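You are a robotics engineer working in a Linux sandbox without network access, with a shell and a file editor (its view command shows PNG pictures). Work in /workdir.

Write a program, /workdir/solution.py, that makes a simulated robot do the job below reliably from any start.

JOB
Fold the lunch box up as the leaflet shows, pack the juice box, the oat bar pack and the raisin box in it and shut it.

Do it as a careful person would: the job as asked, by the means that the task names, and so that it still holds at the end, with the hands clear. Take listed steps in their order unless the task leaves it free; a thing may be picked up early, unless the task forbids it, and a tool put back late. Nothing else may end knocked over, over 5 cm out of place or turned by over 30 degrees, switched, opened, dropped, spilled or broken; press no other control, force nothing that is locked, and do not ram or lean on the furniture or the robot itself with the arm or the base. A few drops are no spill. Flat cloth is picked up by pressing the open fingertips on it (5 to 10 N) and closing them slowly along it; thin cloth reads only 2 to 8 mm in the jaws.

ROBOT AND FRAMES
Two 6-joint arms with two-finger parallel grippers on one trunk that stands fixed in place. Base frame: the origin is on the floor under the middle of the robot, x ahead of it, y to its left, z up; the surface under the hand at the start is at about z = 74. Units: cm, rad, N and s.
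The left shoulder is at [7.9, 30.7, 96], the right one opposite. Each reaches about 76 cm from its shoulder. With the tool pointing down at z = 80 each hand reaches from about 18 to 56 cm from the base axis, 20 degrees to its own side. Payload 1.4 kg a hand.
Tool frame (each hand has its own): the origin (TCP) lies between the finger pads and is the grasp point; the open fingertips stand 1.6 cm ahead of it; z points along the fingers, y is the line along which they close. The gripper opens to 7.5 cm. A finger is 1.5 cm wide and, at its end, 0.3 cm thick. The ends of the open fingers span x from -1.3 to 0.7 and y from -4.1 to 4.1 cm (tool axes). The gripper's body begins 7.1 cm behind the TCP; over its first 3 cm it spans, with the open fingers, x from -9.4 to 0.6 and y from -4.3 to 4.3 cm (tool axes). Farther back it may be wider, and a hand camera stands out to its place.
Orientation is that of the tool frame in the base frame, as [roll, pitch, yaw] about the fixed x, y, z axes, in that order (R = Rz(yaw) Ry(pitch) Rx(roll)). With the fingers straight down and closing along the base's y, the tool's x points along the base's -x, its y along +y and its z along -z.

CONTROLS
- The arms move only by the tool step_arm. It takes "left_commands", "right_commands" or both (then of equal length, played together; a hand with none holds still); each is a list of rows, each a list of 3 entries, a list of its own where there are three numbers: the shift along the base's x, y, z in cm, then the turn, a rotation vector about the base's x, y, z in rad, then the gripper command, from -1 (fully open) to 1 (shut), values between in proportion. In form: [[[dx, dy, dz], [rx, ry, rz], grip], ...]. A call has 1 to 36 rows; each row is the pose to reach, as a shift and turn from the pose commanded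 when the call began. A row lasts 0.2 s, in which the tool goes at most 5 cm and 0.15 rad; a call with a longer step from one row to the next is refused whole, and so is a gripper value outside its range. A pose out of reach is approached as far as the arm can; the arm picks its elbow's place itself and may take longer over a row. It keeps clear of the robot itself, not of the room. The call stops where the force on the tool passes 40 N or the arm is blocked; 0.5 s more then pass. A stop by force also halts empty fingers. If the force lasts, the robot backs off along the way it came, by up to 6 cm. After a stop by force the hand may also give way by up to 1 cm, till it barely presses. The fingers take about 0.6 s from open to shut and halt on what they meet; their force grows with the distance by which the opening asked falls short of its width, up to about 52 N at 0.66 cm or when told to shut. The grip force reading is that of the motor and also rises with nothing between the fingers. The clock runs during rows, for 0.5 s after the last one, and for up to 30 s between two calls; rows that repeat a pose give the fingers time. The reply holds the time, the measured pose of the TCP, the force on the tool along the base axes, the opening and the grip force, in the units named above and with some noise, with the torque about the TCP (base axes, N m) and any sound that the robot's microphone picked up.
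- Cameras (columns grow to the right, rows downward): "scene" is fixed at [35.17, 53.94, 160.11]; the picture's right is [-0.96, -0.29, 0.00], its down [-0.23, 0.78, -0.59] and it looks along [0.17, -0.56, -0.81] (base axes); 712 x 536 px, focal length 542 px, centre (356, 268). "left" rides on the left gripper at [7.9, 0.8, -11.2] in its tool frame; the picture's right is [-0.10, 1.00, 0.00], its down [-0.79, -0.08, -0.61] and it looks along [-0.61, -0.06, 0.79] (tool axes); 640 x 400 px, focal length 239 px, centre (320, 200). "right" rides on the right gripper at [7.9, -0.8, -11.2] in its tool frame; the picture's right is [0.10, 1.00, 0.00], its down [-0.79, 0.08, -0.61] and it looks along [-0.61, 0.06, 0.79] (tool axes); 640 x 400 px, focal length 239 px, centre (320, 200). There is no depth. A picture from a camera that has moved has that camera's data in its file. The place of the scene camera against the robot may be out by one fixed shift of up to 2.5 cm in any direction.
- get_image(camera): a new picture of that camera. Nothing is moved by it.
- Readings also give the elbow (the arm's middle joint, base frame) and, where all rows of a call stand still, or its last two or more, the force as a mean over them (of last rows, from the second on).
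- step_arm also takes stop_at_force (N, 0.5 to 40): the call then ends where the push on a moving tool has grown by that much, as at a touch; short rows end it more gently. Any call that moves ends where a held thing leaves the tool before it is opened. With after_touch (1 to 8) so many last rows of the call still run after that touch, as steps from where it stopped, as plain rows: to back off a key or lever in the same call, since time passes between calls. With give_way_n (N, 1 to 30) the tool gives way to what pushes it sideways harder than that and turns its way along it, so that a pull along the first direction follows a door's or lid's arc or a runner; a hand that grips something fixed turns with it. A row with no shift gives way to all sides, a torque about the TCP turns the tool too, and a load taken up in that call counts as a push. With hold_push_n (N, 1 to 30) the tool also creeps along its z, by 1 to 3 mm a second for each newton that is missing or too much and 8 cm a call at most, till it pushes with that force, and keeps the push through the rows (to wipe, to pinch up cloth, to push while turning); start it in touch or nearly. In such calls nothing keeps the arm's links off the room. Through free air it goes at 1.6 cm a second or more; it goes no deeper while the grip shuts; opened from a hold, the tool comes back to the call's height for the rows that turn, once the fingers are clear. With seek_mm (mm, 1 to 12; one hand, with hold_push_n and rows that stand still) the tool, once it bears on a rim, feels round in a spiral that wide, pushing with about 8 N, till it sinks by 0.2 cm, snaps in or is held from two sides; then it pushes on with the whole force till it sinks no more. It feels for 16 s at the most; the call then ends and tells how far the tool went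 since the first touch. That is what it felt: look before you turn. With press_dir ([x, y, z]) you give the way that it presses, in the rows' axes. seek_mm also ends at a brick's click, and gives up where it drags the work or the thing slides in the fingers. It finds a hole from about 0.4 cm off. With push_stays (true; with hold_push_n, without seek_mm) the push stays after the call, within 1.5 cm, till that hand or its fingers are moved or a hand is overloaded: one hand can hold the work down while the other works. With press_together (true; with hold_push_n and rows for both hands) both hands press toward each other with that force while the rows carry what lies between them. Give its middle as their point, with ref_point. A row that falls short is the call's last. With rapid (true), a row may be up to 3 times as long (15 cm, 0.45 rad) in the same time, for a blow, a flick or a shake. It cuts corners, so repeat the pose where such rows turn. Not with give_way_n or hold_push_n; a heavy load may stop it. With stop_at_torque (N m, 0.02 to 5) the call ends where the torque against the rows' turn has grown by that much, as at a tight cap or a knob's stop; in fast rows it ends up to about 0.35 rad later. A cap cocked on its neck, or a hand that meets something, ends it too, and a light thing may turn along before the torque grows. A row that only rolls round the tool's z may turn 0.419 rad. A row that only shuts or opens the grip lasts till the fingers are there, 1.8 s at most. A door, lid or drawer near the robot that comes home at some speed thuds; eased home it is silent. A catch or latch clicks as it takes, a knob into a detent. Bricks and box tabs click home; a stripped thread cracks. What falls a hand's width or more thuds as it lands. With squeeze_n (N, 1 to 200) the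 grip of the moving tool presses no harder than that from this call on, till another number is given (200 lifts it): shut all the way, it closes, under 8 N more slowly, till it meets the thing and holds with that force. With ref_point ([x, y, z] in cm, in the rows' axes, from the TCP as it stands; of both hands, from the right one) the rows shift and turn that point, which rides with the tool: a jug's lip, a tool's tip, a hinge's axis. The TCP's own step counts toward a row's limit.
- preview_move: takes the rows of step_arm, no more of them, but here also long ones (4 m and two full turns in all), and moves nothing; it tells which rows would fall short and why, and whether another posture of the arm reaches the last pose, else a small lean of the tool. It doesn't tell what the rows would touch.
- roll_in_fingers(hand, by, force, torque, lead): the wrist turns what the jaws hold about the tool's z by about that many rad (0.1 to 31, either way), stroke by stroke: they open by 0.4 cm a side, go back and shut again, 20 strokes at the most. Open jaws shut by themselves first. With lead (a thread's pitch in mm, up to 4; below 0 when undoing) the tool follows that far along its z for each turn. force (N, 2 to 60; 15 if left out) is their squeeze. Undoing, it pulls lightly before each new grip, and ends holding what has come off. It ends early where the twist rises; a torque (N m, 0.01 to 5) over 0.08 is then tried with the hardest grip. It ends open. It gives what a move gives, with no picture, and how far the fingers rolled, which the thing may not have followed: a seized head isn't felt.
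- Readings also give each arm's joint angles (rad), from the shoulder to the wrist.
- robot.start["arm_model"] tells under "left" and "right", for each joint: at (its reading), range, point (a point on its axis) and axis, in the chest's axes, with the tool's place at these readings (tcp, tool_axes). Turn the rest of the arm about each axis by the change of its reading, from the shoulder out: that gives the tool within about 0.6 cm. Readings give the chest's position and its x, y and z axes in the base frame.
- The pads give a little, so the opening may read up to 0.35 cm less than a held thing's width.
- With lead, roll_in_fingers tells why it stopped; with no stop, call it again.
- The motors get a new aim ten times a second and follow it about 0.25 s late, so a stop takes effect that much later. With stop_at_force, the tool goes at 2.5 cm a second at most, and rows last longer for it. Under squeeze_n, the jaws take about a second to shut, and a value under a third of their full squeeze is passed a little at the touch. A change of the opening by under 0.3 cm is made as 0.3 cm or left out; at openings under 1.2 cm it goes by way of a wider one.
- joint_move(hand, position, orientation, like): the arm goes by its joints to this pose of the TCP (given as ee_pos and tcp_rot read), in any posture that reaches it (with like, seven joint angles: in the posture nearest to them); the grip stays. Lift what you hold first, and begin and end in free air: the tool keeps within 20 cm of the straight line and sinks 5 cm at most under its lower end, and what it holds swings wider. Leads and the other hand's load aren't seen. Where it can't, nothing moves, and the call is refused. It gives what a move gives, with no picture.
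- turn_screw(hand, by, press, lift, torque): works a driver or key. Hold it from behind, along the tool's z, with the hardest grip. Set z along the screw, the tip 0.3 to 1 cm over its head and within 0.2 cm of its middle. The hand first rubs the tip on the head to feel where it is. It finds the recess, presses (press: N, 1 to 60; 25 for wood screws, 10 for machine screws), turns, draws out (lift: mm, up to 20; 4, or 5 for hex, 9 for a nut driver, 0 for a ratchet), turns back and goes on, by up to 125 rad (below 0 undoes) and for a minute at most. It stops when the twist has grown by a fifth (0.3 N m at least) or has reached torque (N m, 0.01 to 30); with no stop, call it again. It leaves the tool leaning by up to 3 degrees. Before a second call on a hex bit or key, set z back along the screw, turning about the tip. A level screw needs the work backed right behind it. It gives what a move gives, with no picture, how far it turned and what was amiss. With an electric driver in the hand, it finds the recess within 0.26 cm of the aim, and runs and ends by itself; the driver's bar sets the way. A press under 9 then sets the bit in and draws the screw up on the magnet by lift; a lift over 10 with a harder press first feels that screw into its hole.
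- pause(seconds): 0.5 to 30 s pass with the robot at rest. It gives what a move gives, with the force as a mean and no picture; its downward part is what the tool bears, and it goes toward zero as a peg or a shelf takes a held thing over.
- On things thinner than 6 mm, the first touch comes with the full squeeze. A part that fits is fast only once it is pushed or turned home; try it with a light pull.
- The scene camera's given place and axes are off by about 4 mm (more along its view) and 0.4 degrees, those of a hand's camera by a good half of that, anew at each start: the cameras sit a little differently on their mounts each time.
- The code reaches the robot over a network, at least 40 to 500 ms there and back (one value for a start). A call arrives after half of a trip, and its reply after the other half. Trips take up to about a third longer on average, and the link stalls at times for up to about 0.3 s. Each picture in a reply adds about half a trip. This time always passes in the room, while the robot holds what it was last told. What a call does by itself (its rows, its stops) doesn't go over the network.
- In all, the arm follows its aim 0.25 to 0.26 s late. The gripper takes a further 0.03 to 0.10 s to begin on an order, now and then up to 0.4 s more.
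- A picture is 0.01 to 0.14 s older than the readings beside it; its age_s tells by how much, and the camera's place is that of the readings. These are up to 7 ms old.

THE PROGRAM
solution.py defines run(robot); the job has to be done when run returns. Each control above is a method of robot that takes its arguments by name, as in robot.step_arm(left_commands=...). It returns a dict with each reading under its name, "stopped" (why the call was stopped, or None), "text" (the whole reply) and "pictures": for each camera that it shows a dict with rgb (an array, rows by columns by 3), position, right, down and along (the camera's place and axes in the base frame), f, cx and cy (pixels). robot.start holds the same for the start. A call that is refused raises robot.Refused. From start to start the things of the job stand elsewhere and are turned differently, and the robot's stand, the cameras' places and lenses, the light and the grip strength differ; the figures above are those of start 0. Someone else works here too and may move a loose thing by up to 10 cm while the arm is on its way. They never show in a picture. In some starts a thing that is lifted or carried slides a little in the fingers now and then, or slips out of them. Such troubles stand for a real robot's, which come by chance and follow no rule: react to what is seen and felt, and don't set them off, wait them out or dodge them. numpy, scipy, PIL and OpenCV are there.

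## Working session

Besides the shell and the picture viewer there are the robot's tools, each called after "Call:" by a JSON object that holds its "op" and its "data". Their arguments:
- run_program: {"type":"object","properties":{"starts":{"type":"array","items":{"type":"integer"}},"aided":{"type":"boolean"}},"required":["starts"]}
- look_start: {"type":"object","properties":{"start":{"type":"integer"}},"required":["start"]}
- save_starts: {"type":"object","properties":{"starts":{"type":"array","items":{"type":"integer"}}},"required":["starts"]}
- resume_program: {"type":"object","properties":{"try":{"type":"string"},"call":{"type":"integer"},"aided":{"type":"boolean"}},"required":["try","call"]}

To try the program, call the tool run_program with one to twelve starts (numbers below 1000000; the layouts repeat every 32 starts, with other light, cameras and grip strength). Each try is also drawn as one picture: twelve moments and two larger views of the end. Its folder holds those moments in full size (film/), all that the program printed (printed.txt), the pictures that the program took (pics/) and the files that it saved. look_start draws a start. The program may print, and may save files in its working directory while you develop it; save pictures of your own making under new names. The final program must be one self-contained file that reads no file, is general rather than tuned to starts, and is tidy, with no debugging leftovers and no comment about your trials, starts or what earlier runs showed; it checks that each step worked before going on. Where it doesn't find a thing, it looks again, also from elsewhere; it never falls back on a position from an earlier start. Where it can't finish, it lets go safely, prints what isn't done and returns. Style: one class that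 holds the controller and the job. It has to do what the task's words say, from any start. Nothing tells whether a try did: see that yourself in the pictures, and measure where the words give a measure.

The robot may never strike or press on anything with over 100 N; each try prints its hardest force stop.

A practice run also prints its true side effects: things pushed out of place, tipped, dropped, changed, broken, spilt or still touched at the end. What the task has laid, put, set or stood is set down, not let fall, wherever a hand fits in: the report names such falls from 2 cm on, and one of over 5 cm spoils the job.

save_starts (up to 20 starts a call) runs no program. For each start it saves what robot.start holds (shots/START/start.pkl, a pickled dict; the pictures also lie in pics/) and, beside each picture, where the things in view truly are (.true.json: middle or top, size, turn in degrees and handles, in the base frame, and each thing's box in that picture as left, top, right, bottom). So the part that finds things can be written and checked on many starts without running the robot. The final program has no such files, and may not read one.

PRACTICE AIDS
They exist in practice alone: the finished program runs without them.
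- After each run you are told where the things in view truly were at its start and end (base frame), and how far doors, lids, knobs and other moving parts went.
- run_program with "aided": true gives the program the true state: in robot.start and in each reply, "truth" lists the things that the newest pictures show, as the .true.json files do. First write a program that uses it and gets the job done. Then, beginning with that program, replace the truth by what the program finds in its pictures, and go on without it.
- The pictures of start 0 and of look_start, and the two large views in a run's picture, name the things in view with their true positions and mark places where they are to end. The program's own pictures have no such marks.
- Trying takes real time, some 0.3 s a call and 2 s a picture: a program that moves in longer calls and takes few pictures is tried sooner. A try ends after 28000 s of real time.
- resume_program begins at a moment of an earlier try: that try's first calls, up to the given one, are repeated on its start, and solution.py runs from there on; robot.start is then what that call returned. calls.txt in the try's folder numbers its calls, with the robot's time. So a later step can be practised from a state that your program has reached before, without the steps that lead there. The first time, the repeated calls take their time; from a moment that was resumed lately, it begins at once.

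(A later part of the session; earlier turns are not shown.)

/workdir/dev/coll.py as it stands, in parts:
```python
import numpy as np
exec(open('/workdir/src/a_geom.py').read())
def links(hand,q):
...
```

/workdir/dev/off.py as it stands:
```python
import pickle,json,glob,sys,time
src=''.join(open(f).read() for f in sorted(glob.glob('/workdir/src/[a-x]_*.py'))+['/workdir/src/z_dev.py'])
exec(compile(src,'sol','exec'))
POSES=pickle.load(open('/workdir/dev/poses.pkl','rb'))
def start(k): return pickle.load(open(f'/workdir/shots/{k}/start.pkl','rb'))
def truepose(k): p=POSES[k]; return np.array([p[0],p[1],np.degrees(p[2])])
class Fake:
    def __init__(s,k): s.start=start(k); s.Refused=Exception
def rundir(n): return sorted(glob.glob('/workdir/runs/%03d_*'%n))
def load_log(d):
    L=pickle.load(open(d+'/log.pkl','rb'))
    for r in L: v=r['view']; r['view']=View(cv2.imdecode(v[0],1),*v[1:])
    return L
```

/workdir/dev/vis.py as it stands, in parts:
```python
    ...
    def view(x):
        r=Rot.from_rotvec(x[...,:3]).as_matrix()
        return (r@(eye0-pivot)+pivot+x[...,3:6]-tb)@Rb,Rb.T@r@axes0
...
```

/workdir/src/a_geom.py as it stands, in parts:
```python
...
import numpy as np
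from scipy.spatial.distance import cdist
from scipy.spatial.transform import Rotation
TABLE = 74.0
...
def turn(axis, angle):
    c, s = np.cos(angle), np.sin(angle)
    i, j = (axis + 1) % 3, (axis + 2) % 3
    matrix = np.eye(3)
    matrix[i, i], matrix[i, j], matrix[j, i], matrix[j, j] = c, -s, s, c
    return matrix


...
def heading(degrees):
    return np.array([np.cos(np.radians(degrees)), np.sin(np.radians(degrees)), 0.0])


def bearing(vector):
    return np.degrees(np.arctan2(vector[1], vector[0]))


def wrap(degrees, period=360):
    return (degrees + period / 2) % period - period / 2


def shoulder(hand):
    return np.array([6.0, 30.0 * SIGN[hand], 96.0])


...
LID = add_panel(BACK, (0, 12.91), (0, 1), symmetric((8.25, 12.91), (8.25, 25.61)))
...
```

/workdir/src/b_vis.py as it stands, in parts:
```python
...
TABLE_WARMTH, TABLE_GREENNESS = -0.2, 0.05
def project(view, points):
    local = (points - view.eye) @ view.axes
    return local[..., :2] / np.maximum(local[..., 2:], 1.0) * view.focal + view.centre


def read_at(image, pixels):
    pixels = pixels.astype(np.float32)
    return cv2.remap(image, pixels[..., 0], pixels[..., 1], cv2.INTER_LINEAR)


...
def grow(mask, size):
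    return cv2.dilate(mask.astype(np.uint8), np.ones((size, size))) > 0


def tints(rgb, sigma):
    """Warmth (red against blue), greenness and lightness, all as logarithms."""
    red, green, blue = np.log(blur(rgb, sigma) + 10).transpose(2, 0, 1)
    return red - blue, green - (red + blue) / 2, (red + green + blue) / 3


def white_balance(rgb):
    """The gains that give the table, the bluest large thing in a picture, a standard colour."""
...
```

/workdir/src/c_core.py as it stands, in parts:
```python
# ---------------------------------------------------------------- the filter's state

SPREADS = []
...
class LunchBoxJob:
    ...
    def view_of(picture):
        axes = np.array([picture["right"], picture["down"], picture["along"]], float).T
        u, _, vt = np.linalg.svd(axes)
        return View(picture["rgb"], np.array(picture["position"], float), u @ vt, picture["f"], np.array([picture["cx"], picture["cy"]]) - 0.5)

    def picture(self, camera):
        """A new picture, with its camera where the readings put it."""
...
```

Call:
{"op": "resume_program", "data": {"try": "080_start22", "call": 294, "aided": true}}

```text
start 22: the program ran to its end; ended at 939 s after 74 calls; force stops 0; side effects: lunch box front is still touched; picture: runs/087_start22/film.png
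truly, at the start (base frame, cm): lunch box middle [38.9, 14.1, 74.1], turned 13.0 degrees; juice box middle [52.2, -18.5, 75.5], turned -35.0 degrees; lunch box inside top [38.9, 14.2, 74.2], turned 13.0 degrees; oat bar pack middle [36.4, -24.3, 74.9], turned -127.0 degrees; raisin box middle [22.9, -16.9, 75.0], turned 37.0 degrees; lunch box left side middle [27.5, 11.4, 74.1], turned to -0.0 degrees (shut 90.0, open 0.0); lunch box left front ear middle [29.6, 2.3, 74.1], turned to -0.0 degrees (shut 90.0, open 0.0); lunch box left back ear middle [25.4, 20.6, 74.1], turned to 0.0 degrees (shut 90.0, open 0.0); lunch box front wall middle [41.1, 4.5, 74.1], turned to -0.0 degrees (shut 90.0, open 0.0); lunch box back wall middle [36.7, 23.6, 74.1], turned to -0.0 degrees (shut 90.0, open 0.0); lunch box wall top middle [41.9, 1.2, 74.1], turned to -0.0 degrees (shut 90.0, open 0.0); lunch box inner wall middle [42.6, -2.0, 74.1], turned to -0.0 degrees (shut 90.0, open 0.0); lunch box right side middle [50.3, 16.7, 74.1], turned to -0.0 degrees (shut 90.0, open 0.0); lunch box left lid wing middle [24.2, 30.8, 74.1], turned to 0.0 degrees (shut 90.0, open 0.0); lunch box lid middle [34.6, 32.8, 74.1], turned to 0.0 degrees (shut 90.0, open 0.0); lunch box right front ear middle [52.4, 7.5, 74.1], turned to -0.0 degrees (shut 90.0, open 0.0)
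truly, at the end (base frame, cm): lunch box middle [39.6, 0.3, 74.1], turned -2.0 degrees; juice box middle [52.2, -18.5, 75.5], turned -35.0 degrees; oat bar pack middle [36.4, -24.3, 74.9], turned -127.0 degrees; raisin box middle [22.9, -16.9, 75.0], turned 37.0 degrees; lunch box wall top middle [39.4, -6.2, 80.3], turned to 85.0 degrees (shut 90.0, open 0.0); lunch box front wall middle [39.4, -6.4, 77.2], turned to 89.6 degrees (shut 90.0, open 0.0); lunch box lid flap middle [39.4, -5.5, 77.6], turned to 88.0 degrees (shut 90.0, open 0.0); lunch box inner wall middle [39.4, -5.9, 77.3], turned to 94.3 degrees (shut 90.0, open 0.0); lunch box left front ear middle [33.7, -6.0, 77.2], turned to 89.6 degrees (shut 90.0, open 0.0); lunch box right front ear middle [45.1, -6.3, 77.2], turned to 89.6 degrees (shut 90.0, open 0.0); lunch box lid middle [39.6, 0.9, 80.3], turned to 91.9 degrees (shut 90.0, open 0.0); lunch box left lid wing middle [31.4, 0.8, 78.0], turned to 89.7 degrees (shut 90.0, open 0.0); lunch box left side middle [31.0, 0.6, 77.2], turned to 89.4 degrees (shut 90.0, open 0.0); lunch box right lid wing middle [47.6, 0.3, 78.0], turned to 95.8 degrees (shut 90.0, open 0.0); lunch box right side middle [48.2, 0.1, 77.2], turned to 89.4 degrees (shut 90.0, open 0.0); lunch box back wall middle [39.8, 7.2, 77.2], turned to 88.1 degrees (shut 90.0, open 0.0)
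truly, parts that move: lunch box left side turns from 90 (shut) to 0 (open) degrees: -0 at the start, -0 to 89.5 on the way, 89.4 at the end; lunch box left front ear turns from 90 (shut) to 0 (open) degrees: -0 at the start, -0 to 90 on the way, 89.6 at the end; lunch box left back ear turns from 90 (shut) to 0 (open) degrees: 0 at the start, 0 to 90 on the way, 89.5 at the end; lunch box front wall turns from 90 (shut) to 0 (open) degrees: -0 at the start, -0 to 90.4 on the way, 89.6 at the end; lunch box back wall turns from 90 (shut) to 0 (open) degrees: -0 at the start, -0.1 to 90.4 on the way, 88.1 at the end; lunch box wall top turns from 90 (shut) to 0 (open) degrees: -0 at the start, -0 to 87.3 on the way, 85 at the end; lunch box inner wall turns from 90 (shut) to 0 (open) degrees: -0 at the start, -0 to 94.3 on the way, 94.3 at the end; lunch box right side turns from 90 (shut) to 0 (open) degrees: -0 at the start, -0 to 89.4 on the way, 89.4 at the end
0.1] F [0.8, 1.4, 1.4] w 0.0
 peek 316 held (39.3 0.7 0.0 t0) R=87 Fl=134
 look 318 l 168/188 box [39.5  0.8  0.1] (39.4 0.7 0.0 t0) Fl=74
 peek 322 flap (39.4 0.7 0.0 t0) Fl=74
== flap call 322 t 785.2
 look 324 r 246/289 box [39.4  0.7 -0.1] (39.4 0.7 0.0 t0) 
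 look 328 l 193/213 box [39.4  0.7 -0.1] (39.4 0.8 0.0 t0) 
    l aim [-8.2 13.3 12.1] err [-0.3  0.8 -0.3] F [-1.6, 1.1, -2.2] w 0.16
 peek 331 lifted (39.3 0.9 0.0 t3) S-=89 S+=89 Ef-=90 B=45 L=-8
 look 333 l 245/301 box [39.4  0.7 -0.2] (39.5 0.8 -1.0 t0) B=14 W-=90
    l aim [-1.   5.7 11.2] err [ 0.  -0.   0.1] F [-1.0, 0.9, -0.7] w 0.0
 peek 337 back held (39.5 0.8 -1.0 t0) Ef+=90 B=90 L=11 W+=96 Fl=76
 look 340 r 223/294 box [39.5  0.7 -0.1] (39.5 0.8 -1.0 t0) B=41
 peek 341 rest (39.5 0.8 -1.0 t0) S+=89 Eb-=87 L=5
== rest call 341 t 857.1
 peek 346 half (39.5 0.4 -1.0 t0) Eb-=90 Eb+=90 B=90 L=43
== half call 346 t 870.9
    l aim [-1.   2.4 10.5] err [-0.1  0.1 -0.1] F [-0.5, 1.7, -0.1] w 0.0
    r aim [-1.  -5.7 13.1] err [-0.2  0.2 -0.3] F [0.3, -0.2, 1.3] w 0.0
 peek 349 (48, np.float64(75.07262738600151)) (39.5 0.3 -1.0 t0) Fl=87
7.823021515715443
    l aim [-1.   2.4 10.5] err [-0.1  0.  -0.1] F [0.0, 0.5, 1.2] w 0.0
    r aim [-1.  -5.4 12.7] err [-0.2  0.2 -0.3] F [-0.4, -0.8, 1.8] w 0.0
 peek 351 (48, 85) (39.5 0.3 -1.0 t0) Fl=94
7.371365082982052
    l aim [-1.   2.3 10.4] err [-0.1  0.1 -0.1] F [-1.8, 2.7, 1.0] w 0.0
    r aim [-1.  -4.9 11.6] err [-0.1  0.2  0. ] F [0.3, -1.3, 0.4] w 0.0
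 peek 353 (50, 100) (39.5 0.3 -1.0 t0) Ef+=90 Fl=106
6.599836700166547
    l aim [-1.   2.  10.1] err [-0.1  0.1 -0. ] F [0.2, 1.8, 0.7] w 0.0
    r aim [-1.  -4.6 10.5] err [-0.1  0.3  0. ] F [-0.5, -2.2, 2.2] w 0.0
 peek 355 (54, 112) (39.5 0.3 -1.0 t0) L=48 Fl=116
5.9182050990786585
    l aim [-1.   1.4  9.2] err [-0.1  0.1  0. ] F [-1.4, 1.3, 1.6] w 0.0
    r aim [-1.  -5.2  8.5] err [0.  0.3 0.1] F [-1.3, -1.9, 0.9] w 0.0
 peek 357 (64, 112) (39.5 0.3 -1.0 t0) L=59 Fl=119
5.90061855911594
    l aim [-1.   1.   8.1] err [-0.1  0.1  0.1] F [-2.8, 2.1, 2.2] w 0.0
    r aim [-1.  -5.6  6.2] err [-0.   0.4  0.2] F [0.7, -1.1, 0.2] w 0.0
 peek 359 (75, 108) (39.5 0.3 -1.0 t0) L=71 Fl=117
6.128867286928298
 peek 361 in (39.5 0.3 -1.0 t0) S-=89 Fl=102
 peek 364 pressed (39.6 0.3 -1.0 t0) S+=89 L=92 Fl=88
 peek 366 free (39.6 0.3 -2.0 t0) B=88
 peek 368 later (39.6 0.3 -2.0 t0) 
{1: 89.4, 2: 89.4, 3: 89.6, 4: 89.5, 5: 89.6, 7: 89.6, 8: 85.0, 9: 94.3, 10: 88.1, 11: 91.9, 12: 89.7, 13: 95.8, 14: 88.0}
```

```bash
cd /workdir
cd dev; cat > t16.py <<'E'
exec(open('off.py').read())
print(json.load(open(glob.glob('/workdir/shots/0/pics/*scene.true.json')[0]))[1] if 0 else '')
P={}
for k in range(32):
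    T={}
    for f in glob.glob(f'/workdir/shots/{k}/**/*.true.json',recursive=True):
        d=json.load(open(f)); d=d if isinstance(d,list) else d.get('things',d)
        for t in d: T[t['name']]=t
    if k==0: print([n for n in T if 'lunch' not in n], T['juice box'])
    s='%2d box %s'%(k,truepose(k).round(0))
    P[k]={}
    for n in('juice box','oat bar pack','raisin box'):
        if n in T:
            c=np.array(T[n]['centre']); r=c-shoulder('right'); P[k][n]=(*c,T[n]['yaw'])
            s+=' | %s %3.0f %3.0f z%.1f r%2.0f a%3.0f'%(n[0],c[0],c[1],c[2]-74,np.hypot(*r[:2]),wrap(T[n]['yaw']-bearing(r),180))
        else: s+=' | %s ?'%n[0]
    print(s)
pickle.dump(P,open('packs.pkl','wb'))
E
python3 t16.py
```

```text
['juice box', 'oat bar pack', 'raisin box'] {'name': 'juice box', 'centre': [42.5, -21.5, 75.6], 'size': [8.5, 4.2, 3.0], 'yaw': 26.0, 'tilt': 2, 'foot_top_z': [74.0, 77.2]}
 0 box [44. -3. 31.] | j  42 -22 z1.6 r37 a 13 | o  42 -34 z0.9 r37 a 33 | r  68 -14 z1.0 r64 a-46
 1 box [48. 16. -6.] | j  67  -8 z1.5 r65 a 60 | o  43 -18 z0.9 r39 a-80 | r  42  -5 z1.1 r44 a 29
 2 box [49. 13. 26.] | j  55 -25 z1.5 r49 a 59 | o  32 -23 z0.9 r27 a-73 | r  47 -16 z1.0 r44 a 65
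 3 box [  42.   22. -172.] | j  31 -11 z1.5 r31 a 78 | o  48 -24 z0.9 r42 a 24 | r  28 -22 z1.0 r24 a-49
 4 box [ 40.  25. -41.] | j  30 -22 z1.5 r26 a 68 | o  44  -7 z0.9 r44 a 21 | r  57 -12 z1.0 r54 a 69
 5 box [ 47.   8. 130.] | j  58 -17 z1.5 r54 a 36 | o  32 -26 z0.9 r26 a 84 | r  44 -25 z1.0 r39 a-48
 6 box [38. 10. -1.] | j  52 -23 z1.5 r46 a 24 | o  36 -11 z1.0 r35 a 53 | r  66  -5 z1.0 r65 a-28
 7 box [49. 16.  2.] | j  62 -10 z1.5 r59 a-39 | o  43 -20 z0.9 r38 a 45 | r ?
 8 box [51. 15.  3.] | j  61 -16 z1.5 r57 a-14 | o  44 -22 z0.9 r39 a 27 | r  44 -10 z1.0 r43 a-50
 9 box [46. 17. 59.] | j  48 -15 z1.5 r45 a 10 | o  63 -16 z0.9 r58 a 84 | r  43 -25 z1.0 r37 a-54
10 box [ 50.  19. -22.] | j  65  -2 z1.5 r65 a-35 | o  46 -16 z0.9 r43 a 63 | r  61 -20 z1.0 r56 a-85
11 box [40. 26. 46.] | j  50 -27 z1.5 r45 a 71 | o  41  -3 z0.9 r44 a-26 | r  52  -2 z1.0 r54 a 32
12 box [47. 32. 39.] | j  62 -17 z1.5 r58 a-63 | o  44  -0 z0.9 r48 a-16 | r  57   0 z1.0 r60 a-20
13 box [ 34.  17. -15.] | j  58 -10 z1.5 r55 a 54 | o  40 -28 z0.9 r34 a -5 | r  39 -11 z1.0 r38 a 77
14 box [41. 27. -4.] | j  49 -14 z1.5 r46 a-52 | o  48 -26 z0.9 r42 a -6 | r  41  -4 z1.0 r44 a 79
15 box [ 43.  18. -17.] | j  41 -11 z1.5 r39 a-74 | o  62  -8 z0.9 r60 a 19 | r  61   5 z1.0 r65 a 54
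16 box [47. 12. 17.] | j  55 -16 z1.5 r51 a-38 | o  64 -28 z0.9 r58 a -8 | r  40 -21 z1.0 r36 a-25
17 box [ 50.   3. 108.] | j  42 -19 z1.5 r37 a-16 | o  53 -31 z0.9 r47 a-49 | r  36 -28 z1.0 r30 a 30
18 box [ 48.  25. -17.] | j  62 -16 z1.5 r58 a 42 | o  73 -10 z0.9 r70 a 65 | r  53  -3 z1.0 r55 a 39
19 box [ 34.  15. 175.] | j  41 -34 z1.5 r35 a 20 | o  27 -24 z0.9 r22 a 38 | r  24 -36 z1.0 r19 a-75
20 box [48.  8. 19.] | j  57 -22 z1.5 r52 a 70 | o  44 -28 z0.9 r38 a-48 | r  41 -14 z1.0 r38 a-42
21 box [49.  9. -7.] | j  40 -22 z1.5 r35 a 58 | o  53 -17 z0.9 r49 a-29 | r  60 -27 z1.0 r54 a 42
22 box [39. 14. 13.] | j  52 -18 z1.5 r48 a-49 | o  36 -24 z0.9 r31 a 42 | r  23 -17 z1.0 r21 a -1
23 box [ 50.  23. 179.] | j  50 -23 z1.5 r45 a-26 | o  39 -10 z0.9 r39 a 87 | r  28 -13 z1.0 r28 a-11
24 box [ 43.  17. -11.] | j  52  -8 z1.5 r51 a-28 | o  49 -21 z0.9 r44 a-79 | r  32 -16 z1.0 r30 a 78
25 box [38. 31.  5.] | j  52  -7 z1.5 r51 a -2 | o  42 -22 z0.9 r37 a 49 | r  63 -10 z1.0 r60 a 65
26 box [ 49.  14. -23.] | j  57 -18 z1.5 r52 a-78 | o  46 -16 z0.9 r43 a 30 | r  37 -21 z1.0 r32 a 45
27 box [ 40.  15. -16.] | j  41 -11 z1.5 r40 a-60 | o  47 -24 z0.9 r41 a-83 | r  26 -12 z1.0 r27 a  7
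28 box [42.  1. 22.] | j  38 -18 z1.6 r34 a-84 | o  26 -17 z0.9 r24 a-68 | r  53 -24 z1.0 r47 a-71
29 box [ 51.  19. 144.] | j  64 -16 z1.5 r59 a-75 | o  64  -7 z0.9 r63 a-36 | r  45 -16 z1.0 r41 a-40
30 box [34. 10.  7.] | j  57 -16 z1.5 r53 a-83 | o  36 -17 z0.9 r33 a 64 | r  48 -20 z1.0 r43 a-13
31 box [ 33.   7. -21.] | j  51 -16 z1.5 r47 a-63 | o  39 -22 z0.9 r34 a 31 | r  28 -22 z1.0 r23 a 83
```

```bash
cd /workdir/dev; cat > t17.py <<'E'
exec(open('off.py').read())
P=pickle.load(open('packs.pkl','rb'))
rows=[]
sizes=set()
for k in range(0,32):
    s=start(k); row=[]
    for n in('juice box','oat bar pack','raisin box'):
        best=None
        for cam in ('right','scene'):
            p=s['pictures'][cam]; v=LunchBoxJob.view_of(p)
            if n not in P[k]: continue
            px=project(v,np.array(P[k][n][:3])); H,W=v.rgb.shape[:2]
            if 20<px[0]<W-20 and 20<px[1]<H-20 and ((np.array(P[k][n][:3])-v.eye)@v.axes)[2]>3:
                best=cv2.resize(cv2.getRectSubPix(np.ascontiguousarray(np.clip(v.rgb*white_balance(v.rgb),0,255).astype(np.uint8)),(90,90) if cam=='right' else (60,60),tuple(map(float,px))),(100,100)); break
        row.append(best if best is not None else np.zeros((100,100,3),np.uint8))
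    rows.append(np.hstack(row))
    for f in glob.glob(f'/workdir/shots/{k}/**/*.true.json',recursive=True):
        d=json.load(open(f)); d=d if isinstance(d,list) else d.get('things',d)
        sizes|={(t['name'],tuple(t['size'])) for t in d if 'lunch' not in t['name']}
print(sizes)
cv2.imwrite('v.png',np.vstack([np.hstack(rows[i:i+4]) for i in range(0,32,4)])[...,::-1])
E
python3 t17.py
```

```text
{('raisin box', (6.0, 4.0, 2.0)), ('leaflet', (42.0, 19.3, 26.5)), ('oat bar pack', (10.5, 3.2, 1.8)), ('juice box', (8.5, 4.2, 3.0))}
```

View /workdir/dev/v.png

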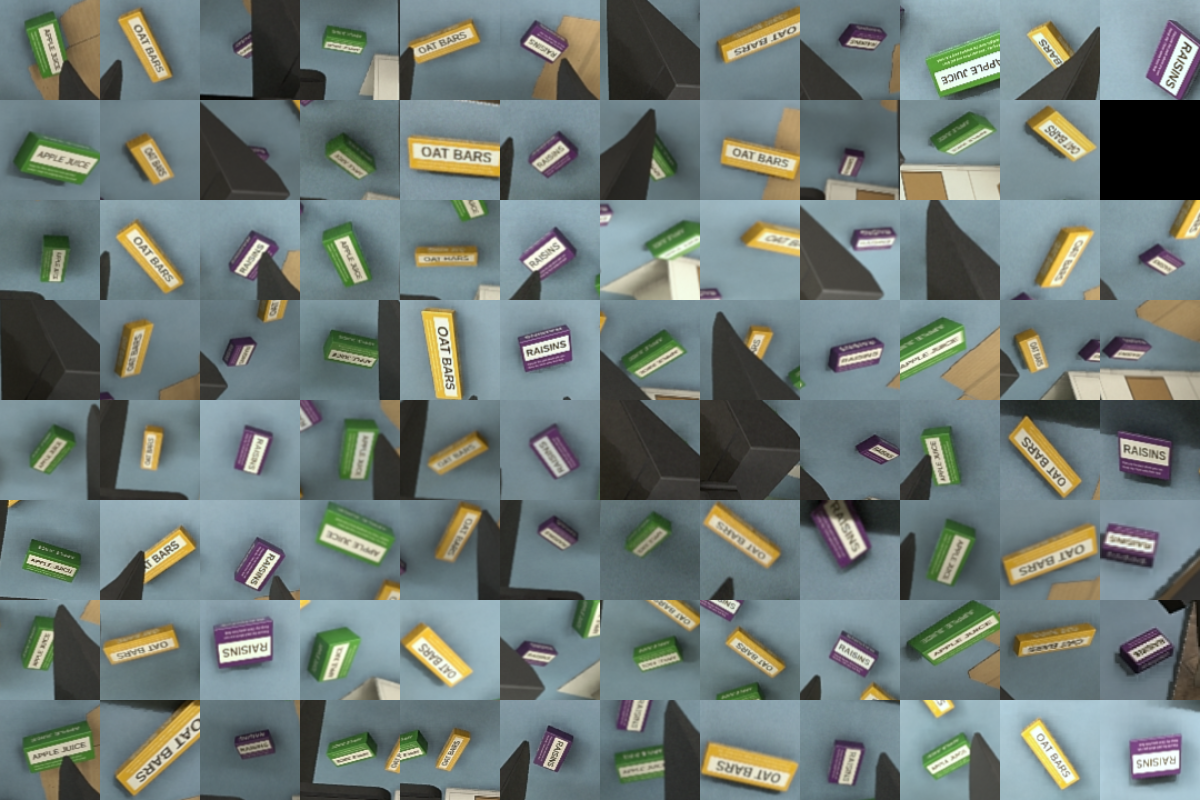

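```bash
cd /workdir/dev; cat > t18.py <<'E'
exec(open('off.py').read())
P=pickle.load(open('packs.pkl','rb'))
LF={}
out=[]
for k in range(32):
    for f in glob.glob(f'/workdir/shots/{k}/**/*.true.json',recursive=True):
        d=json.load(open(f)); d=d if isinstance(d,list) else d.get('things',d)
        for t in d:
            if t['name']=='leaflet': LF[k]=(*t['centre'],t['yaw'])
    if k in LF:
        c=LF[k]; A=turn(2,np.radians(c[3]))
        ds=[np.linalg.norm(np.maximum(0,np.abs((np.array(p[:3])-c[:3])@A)[:2]-(21,9.65))) for p in P[k].values()]
        out.append('%d: %.0f %.0f %.0f d%.0f'%(k,c[0],c[1],c[3],min(ds)))
print(' | '.join(out)); pickle.dump(LF,open('leaflet.pkl','wb'))
SZ={'juice box':(8.5,4.2,3),'oat bar pack':(10.5,3.2,1.8),'raisin box':(6,4,2)}
H={n:[] for n in list(SZ)+['all']}
for k in range(32):
    s=start(k)
    for cam in('scene','right'):
        v=LunchBoxJob.view_of(s['pictures'][cam]); t=np.dstack(tints(v.rgb*white_balance(v.rgb),1))
        rest=np.ones(t.shape[:2],np.uint8)
        for n,p in P[k].items():
            c=np.array(list(product((-.5,.5),repeat=3)))*SZ[n]@turn(2,np.radians(p[3])).T+p[:3]
            if ((c-v.eye)@v.axes)[:,2].min()<3: continue
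            m=np.zeros(t.shape[:2],np.uint8); cv2.fillConvexPoly(m,cv2.convexHull(project(v,c).astype(np.int32)),1); H[n].append(t[m>0]); rest[grow(m,25)]=0
        H['all'].append(t[rest>0][::5])
im=np.zeros((500,900,3))
def hist(a): a=np.vstack(a); return np.histogram2d(a[:,1],a[:,0],(500,900),((-1,1.5),(-1.5,3)))[0][::-1]
ims=[]
for n in H:
    h=np.log1p(cv2.GaussianBlur(hist(H[n]),(0,0),1.5)*5); h=cv2.applyColorMap((h/h.max()*255).astype(np.uint8),cv2.COLORMAP_INFERNO)
    for w in np.arange(-1,3,.5): cv2.line(h,(int((w+1.5)*200),0),(int((w+1.5)*200),500),(90,90,90) if w else (255,255,255))
    for g in np.arange(-.5,1.5,.25): cv2.line(h,(0,int(500-(g+1)*200)),(900,int(500-(g+1)*200)),(90,90,90) if g else (255,255,255))
    ims.append(h[100:450,150:750])
cv2.imwrite('v.png',np.vstack([np.hstack(ims[:2]),np.hstack(ims[2:])]))
E
python3 t18.py
```

```text
25: 70 25 -101 d13
```

View /workdir/dev/v.png

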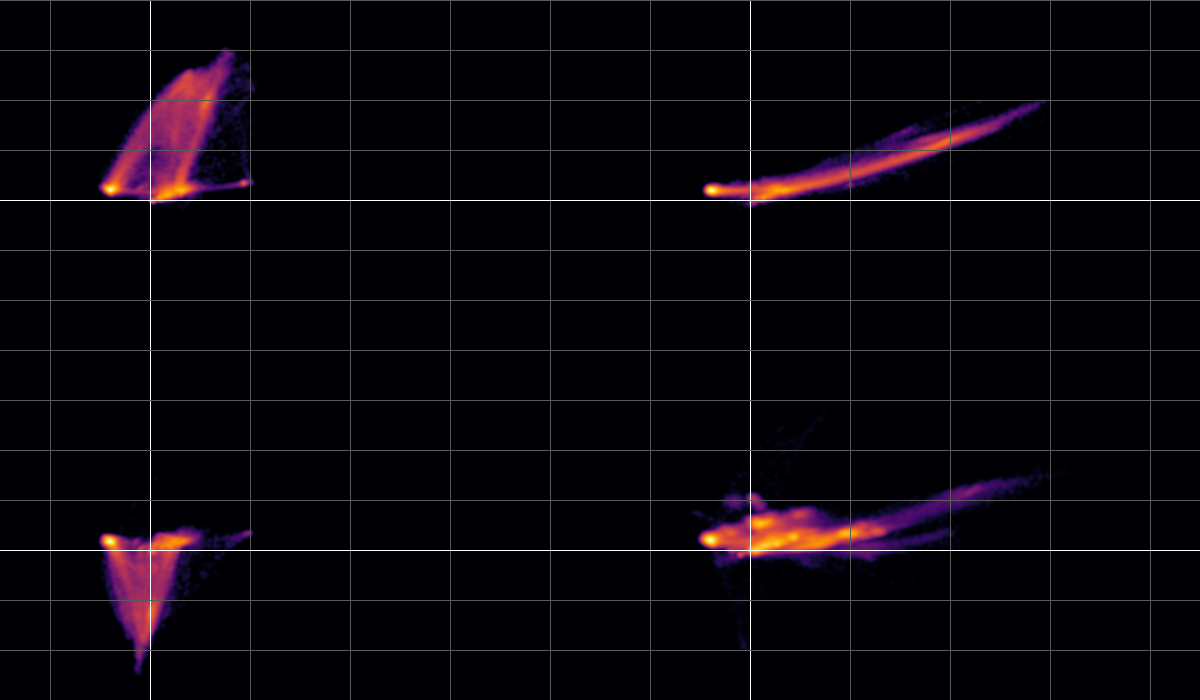

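```bash
cd /workdir/dev; cat > t19.py <<'E'
exec(open('off.py').read())
P=pickle.load(open('packs.pkl','rb'))
G=np.dstack([*np.meshgrid(np.arange(5,90),np.arange(-60,75),indexing='ij'),np.full((85,135),TABLE)])
ims=[]
for k in range(32):
    s=start(k); m=np.zeros(G.shape[:2]+(3,),np.uint8)
    for c,cam in enumerate(('scene','left','right')):
        v=LunchBoxJob.view_of(s['pictures'][cam]); w,g,l=tints(v.rgb*white_balance(v.rgb),1.5)
        blue=(w<-.11)&(abs(g-.05)<.08)
        m[...,c]=255*((read_at(blue.astype(np.float32),project(v,G))>.5)&(((G-v.eye)@v.axes)[...,2]>5))
    for p in P[k].values(): m[int(p[0]-5),int(p[1]+60)]=(0,128,255)
    m=cv2.resize(m[::-1,::-1],None,fx=2,fy=2,interpolation=0)
    for x in range(20,90,20): m[2*(89-x),::6]=128
    for y in range(-40,75,20): m[::6,2*(74-y)]=128
    cv2.putText(m,str(k),(2,14),0,.5,(0,255,255)); ims.append(np.pad(m,((1,1),(1,1),(0,0)),constant_values=90))
ims+=[ims[0]*0]*3
cv2.imwrite('v.png',np.vstack([np.hstack(ims[i:i+5]) for i in range(0,35,5)]))
E
python3 t19.py
```

```text
(no output)
```

View /workdir/dev/v.png

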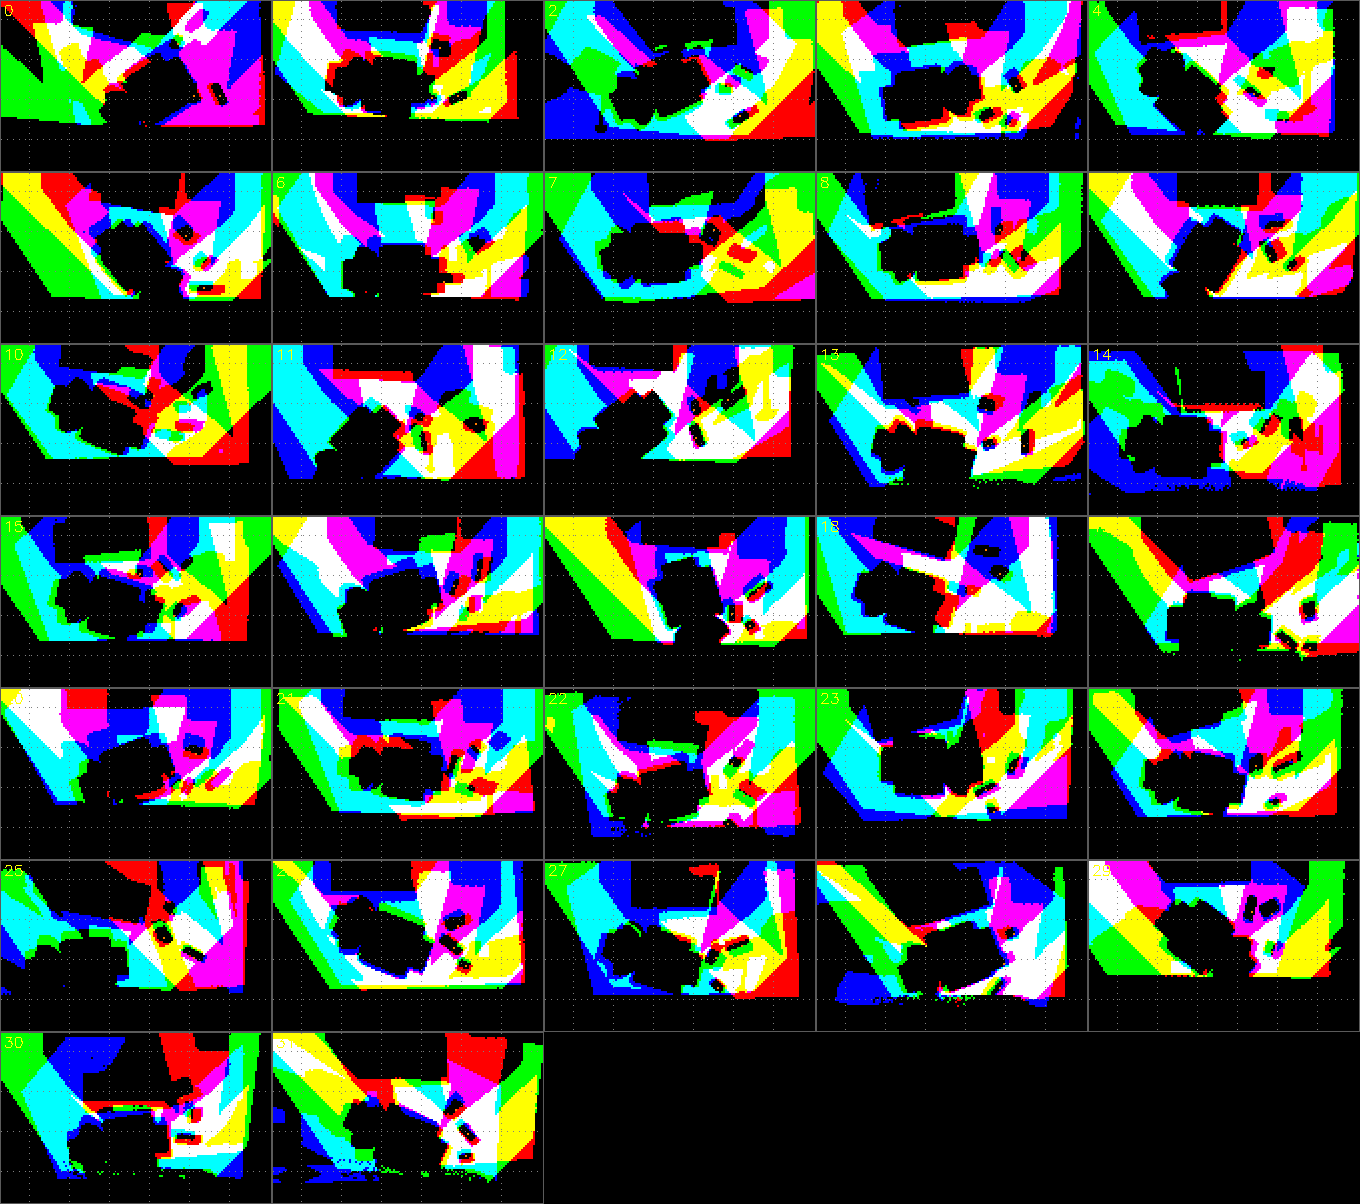

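```bash
cd /workdir
python3 - <<'E'
p='src/a_geom.py'; s=open(p).read()
s=s.replace("from scipy.spatial.distance import cdist","from scipy.ndimage import median_filter\nfrom scipy.optimize import least_squares\nfrom scipy.spatial.distance import cdist")
s=s.rstrip('\n')+'''


# ---------------------------------------------------------------- the snacks

# A pack's length, width and height, its colour as ranges of warmth and greenness, and its way into the box:
# where it is lowered and where it is then left (u, v), with the hand rolled away from the nearest wall.
Pack = namedtuple("Pack", "name size warmth greenness lowered left roll")
PACKS = (
    Pack("juice box", (8.5, 4.2, 3.0), (-0.3, 0.55), (0.3, 2), (3.3, -0.4), (4.4, -0.4), 6),
    Pack("oat bar pack", (10.5, 3.2, 1.8), (0.74, 3), (0.16, 2), (-1.6, 0.7), (0.3, 0.3), 0),
    Pack("raisin box", (6.0, 4.0, 2.0), (-0.5, 0.5), (-2, -0.13), (-4.6, -0.8), (-4.3, -0.8), -7),
)


def block(pack, place, steps=2):
    """A grid of points that fills a pack lying at `place` (x, y, turn in degrees)."""
    grid = np.array(list(product(np.linspace(-0.5, 0.5, steps), (-0.5, 0.5), (0, 1))))
    return grid * pack.size @ turn(2, np.radians(place[2])).T + (*place[:2], TABLE)


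'''
open(p,'w').write(s)
p='src/b_vis.py'; s=open(p).read()
s=s.replace('''# ---------------------------------------------------------------- the filter's state
''','''def on_plane(view, pixels, height):
    """Where the rays through `pixels` meet a level plane; far off for those that don't."""
    rays = np.c_[(pixels - view.centre) / view.focal, np.ones(len(pixels))] @ view.axes.T
    return view.eye + rays * (height - view.eye[2]) / np.minimum(rays[:, 2:], -0.05)


def fit_pack(view, pack):
    """The place of a pack and how far (cm) its outline is from that of its colour; None if it doesn't show."""
    warmth, greenness, _ = tints(view.rgb, 0.9)
    coloured = cv2.inRange(np.dstack([warmth, greenness]), *zip(pack.warmth, pack.greenness))
    pixels = np.argwhere(grow(~grow(coloured == 0, 2), 2))[:, ::-1]
    points = on_plane(view, pixels, TABLE + pack.size[2] / 2)
    near = (np.abs(points[:, :2] - (50, -5)) < (36, 52)).all(1)
    pixels, points = pixels[near], points[near]
    if len(pixels) < 25:
        return None
    some = points[:: 1 + len(points) // 300]
    middle = some[(cdist(some, some) < pack.size[0] / 2).sum(1).argmax()]
    mine = np.linalg.norm(points - middle, axis=1) < pack.size[0] / 2 + 5
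    middle = points[mine].mean(0)
    directions = np.array([heading(angle)[:2] for angle in range(0, 360, 10)]).T
    reach, scale = (pixels[mine] @ directions).max(0) + 0.5, (middle - view.eye) @ view.axes[:, 2] / view.focal

    def miss(place):
        return scale * ((project(view, block(pack, place)) @ directions).max(0) - reach)

    fit = min((least_squares(miss, [*middle[:2], yaw], x_scale=(1, 1, 15)) for yaw in (1, 46, 91, 136)), key=lambda fit: fit.cost)
    return fit.x, np.sqrt(np.mean(fit.fun**2))


MAP_X, MAP_Y = np.arange(5.0, 90), np.arange(-60.0, 70)
MAP = np.dstack([*np.meshgrid(MAP_X, MAP_Y, indexing="ij"), np.full((len(MAP_X), len(MAP_Y)), TABLE)])


def bare_table(view):
    """Which cells of the map show the table's colour in a picture."""
    warmth, greenness, _ = tints(view.rgb, 1.5)
    blue = (warmth < TABLE_WARMTH + 0.09) & (np.abs(greenness - TABLE_GREENNESS) < 0.08)
    return (read_at(np.float32(~grow(~blue, 3)), project(view, MAP)) > 0.5) & ((MAP - view.eye) @ view.axes[:, 2] > 5)


# ---------------------------------------------------------------- the filter's state
''')
open(p,'w').write(s)
E
cd dev; cat > t17.py <<'E'
exec(open('off.py').read())
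P=pickle.load(open('packs.pkl','rb'))
R=[]
t=time.time()
for k in range(32):
    s=start(k)
    for cam in('scene','right','left'):
        v=LunchBoxJob.view_of(s['pictures'][cam]); v=v._replace(rgb=v.rgb*white_balance(v.rgb))
        for i,p in enumerate(PACKS):
            f=fit_pack(v,p); tr=P[k].get(p.name)
            if f and tr: R.append((k,'srl'.index(cam[0]),i,f[1],np.linalg.norm(f[0][:2]-tr[:2]),abs(wrap(f[0][2]-tr[3],180))))
            elif f: print(k,cam,p.name,f)
R=np.array(R); print(time.time()-t)
np.set_printoptions(precision=2)
for c in range(3):
  for i in range(3):
    r=R[(R[:,1]==c)&(R[:,2]==i)]; print(c,i,len(r),'rms pct',np.percentile(r[:,3],(10,30,50,70,90)),'yaw err good',np.percentile(r[r[:,3]<.3,5],(50,90,100)),(r[:,3]<.3).sum())
print(R[R[:,4]>8])
E
python3 t17.py
```

```text
Traceback (most recent call last):
  File "/workdir/dev/t17.py", line 10, in <module>
    f=fit_pack(v,p); tr=P[k].get(p.name)
      ^^^^^^^^
NameError: name 'fit_pack' is not defined
```

```bash
cd /workdir; grep -n "filter's state" src/*.py; python3 - <<'E'
import re
c=open('/workdir/src/b_vis.py').read()
print(c[-300:])
E
head -c 300 src/c_core.py
```

```text
src/c_core.py:1:# ---------------------------------------------------------------- the filter's state
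p.abs(miss - slope @ step) < 1.6)
    expected = matched | ((read_at(clear, pixels[None])[0] > 0.5) & (SAMPLES[keep, 1] == 0))
    fit_box.debug = (edges(x)[0][keep], matched, expected)
    return Fit(x, information, *(np.bincount(SAMPLE_PANEL[keep], m, len(PANELS)) for m in (matched, expected)))



# ---------------------------------------------------------------- the filter's state

SPREADS = []


def add_state(*spreads):
    SPREADS.extend(spreads)
    return np.arange(len(SPREADS) - len(spreads), len(SPREADS))


BOX = add_state(2.0, 2.0, 4.0)  # x, y and the turn in degrees
CREASES = add_st
```

```bash
cd /workdir; cat >> src/b_vis.py <<'E'
def on_plane(view, pixels, height):
    """Where the rays through `pixels` meet a level plane; far off for those that don't."""
    rays = np.c_[(pixels - view.centre) / view.focal, np.ones(len(pixels))] @ view.axes.T
    return view.eye + rays * (height - view.eye[2]) / np.minimum(rays[:, 2:], -0.05)


def fit_pack(view, pack):
    """The place of a pack and how far (cm) its outline is from that of its colour; None if it doesn't show."""
    warmth, greenness, _ = tints(view.rgb, 0.9)
    coloured = cv2.inRange(np.dstack([warmth, greenness]), *zip(pack.warmth, pack.greenness))
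    pixels = np.argwhere(grow(~grow(coloured == 0, 2), 2))[:, ::-1]
    points = on_plane(view, pixels, TABLE + pack.size[2] / 2)
    near = (np.abs(points[:, :2] - (50, -5)) < (36, 52)).all(1)
    pixels, points = pixels[near], points[near]
    if len(pixels) < 25:
        return None
    some = points[:: 1 + len(points) // 300]
    middle = some[(cdist(some, some) < pack.size[0] / 2).sum(1).argmax()]
    mine = np.linalg.norm(points - middle, axis=1) < pack.size[0] / 2 + 5
    middle = points[mine].mean(0)
    directions = np.array([heading(angle)[:2] for angle in range(0, 360, 10)]).T
    reach, scale = (pixels[mine] @ directions).max(0) + 0.5, (middle - view.eye) @ view.axes[:, 2] / view.focal

    def miss(place):
        return scale * ((project(view, block(pack, place)) @ directions).max(0) - reach)

    fit = min((least_squares(miss, [*middle[:2], yaw], x_scale=(1, 1, 15)) for yaw in (1, 46, 91, 136)), key=lambda fit: fit.cost)
    return fit.x, np.sqrt(np.mean(fit.fun**2))


MAP_X, MAP_Y = np.arange(5.0, 90), np.arange(-60.0, 70)
MAP = np.dstack([*np.meshgrid(MAP_X, MAP_Y, indexing="ij"), np.full((len(MAP_X), len(MAP_Y)), TABLE)])


def bare_table(view):
    """Which cells of the map show the table's colour in a picture."""
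    warmth, greenness, _ = tints(view.rgb, 1.5)
    blue = (warmth < TABLE_WARMTH + 0.09) & (np.abs(greenness - TABLE_GREENNESS) < 0.08)
    return (read_at(np.float32(~grow(~blue, 3)), project(view, MAP)) > 0.5) & ((MAP - view.eye) @ view.axes[:, 2] > 5)


E
cd dev; python3 t17.py
```

```text
17.682737588882446
0 0 28 rms pct [0.18 0.33 0.47 0.73 1.7 ] yaw err good [0.55 1.4  1.7 ] 7
0 1 27 rms pct [0.35 0.54 0.69 1.22 1.91] yaw err good [0.51 0.61 0.63] 2
0 2 28 rms pct [0.19 0.3  0.45 0.61 1.14] yaw err good [0.79 1.37 1.37] 9
1 0 28 rms pct [0.1  0.19 0.4  0.48 0.66] yaw err good [2.27 3.63 6.6 ] 12
1 1 31 rms pct [0.21 0.33 0.49 0.63 0.86] yaw err good [2.1  2.89 3.04] 8
1 2 30 rms pct [0.12 0.17 0.24 0.43 0.82] yaw err good [1.69 3.2  3.81] 18
2 0 22 rms pct [0.19 0.25 0.37 0.57 2.37] yaw err good [1.89 4.27 4.43] 9
2 1 27 rms pct [0.13 0.27 0.43 0.71 1.09] yaw err good [1.1  6.18 7.72] 11
2 2 28 rms pct [0.13 0.21 0.29 0.41 1.09] yaw err good [1.76 4.81 9.13] 14
[[ 0.    2.    2.    0.36 11.57  2.88]
 [15.    2.    1.    1.94  9.4  78.12]
 [20.    2.    0.    2.66  9.27 65.66]
 [21.    2.    2.    0.42  8.68  2.14]]
```

```bash
cd /workdir/dev; cat > t20.py <<'E'
exec(open('off.py').read())
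P=pickle.load(open('packs.pkl','rb'))
ims=[]
for cam,i in (('scene',1),('right',1),('scene',0),('right',0)):
  p=PACKS[i]
  for k in range(0,32,3):
    s=start(k); v=LunchBoxJob.view_of(s['pictures'][cam]); v=v._replace(rgb=v.rgb*white_balance(v.rgb))
    f=fit_pack(v,p); tr=P[k].get(p.name); c=project(v,np.array(tr[:3])) if not f else project(v,np.append(f[0][:2],75))
    w,g,_=tints(v.rgb,.9); col=cv2.inRange(np.dstack([w,g]),*zip(p.warmth,p.greenness))
    im=np.clip(v.rgb,0,255).astype(np.uint8); im[col>0]=(255,0,0)
    R=35 if cam=='scene' else 60
    im=cv2.resize(cv2.getRectSubPix(np.ascontiguousarray(im),(2*R,2*R),tuple(map(float,c))),(120,120))
    if f:
        cv2.polylines(im,[cv2.convexHull(((project(v,block(p,f[0]))-c)*60/R+60).astype(np.int32))],True,(255,255,255)); cv2.putText(im,'%d %.2f'%(k,f[1]),(2,12),0,.45,(255,255,0))
    ims.append(im)
cv2.imwrite('v.png',np.vstack([np.hstack(ims[i:i+11]) for i in range(0,44,11)])[...,::-1])
E
python3 t20.py
```

```text
(no output)
```

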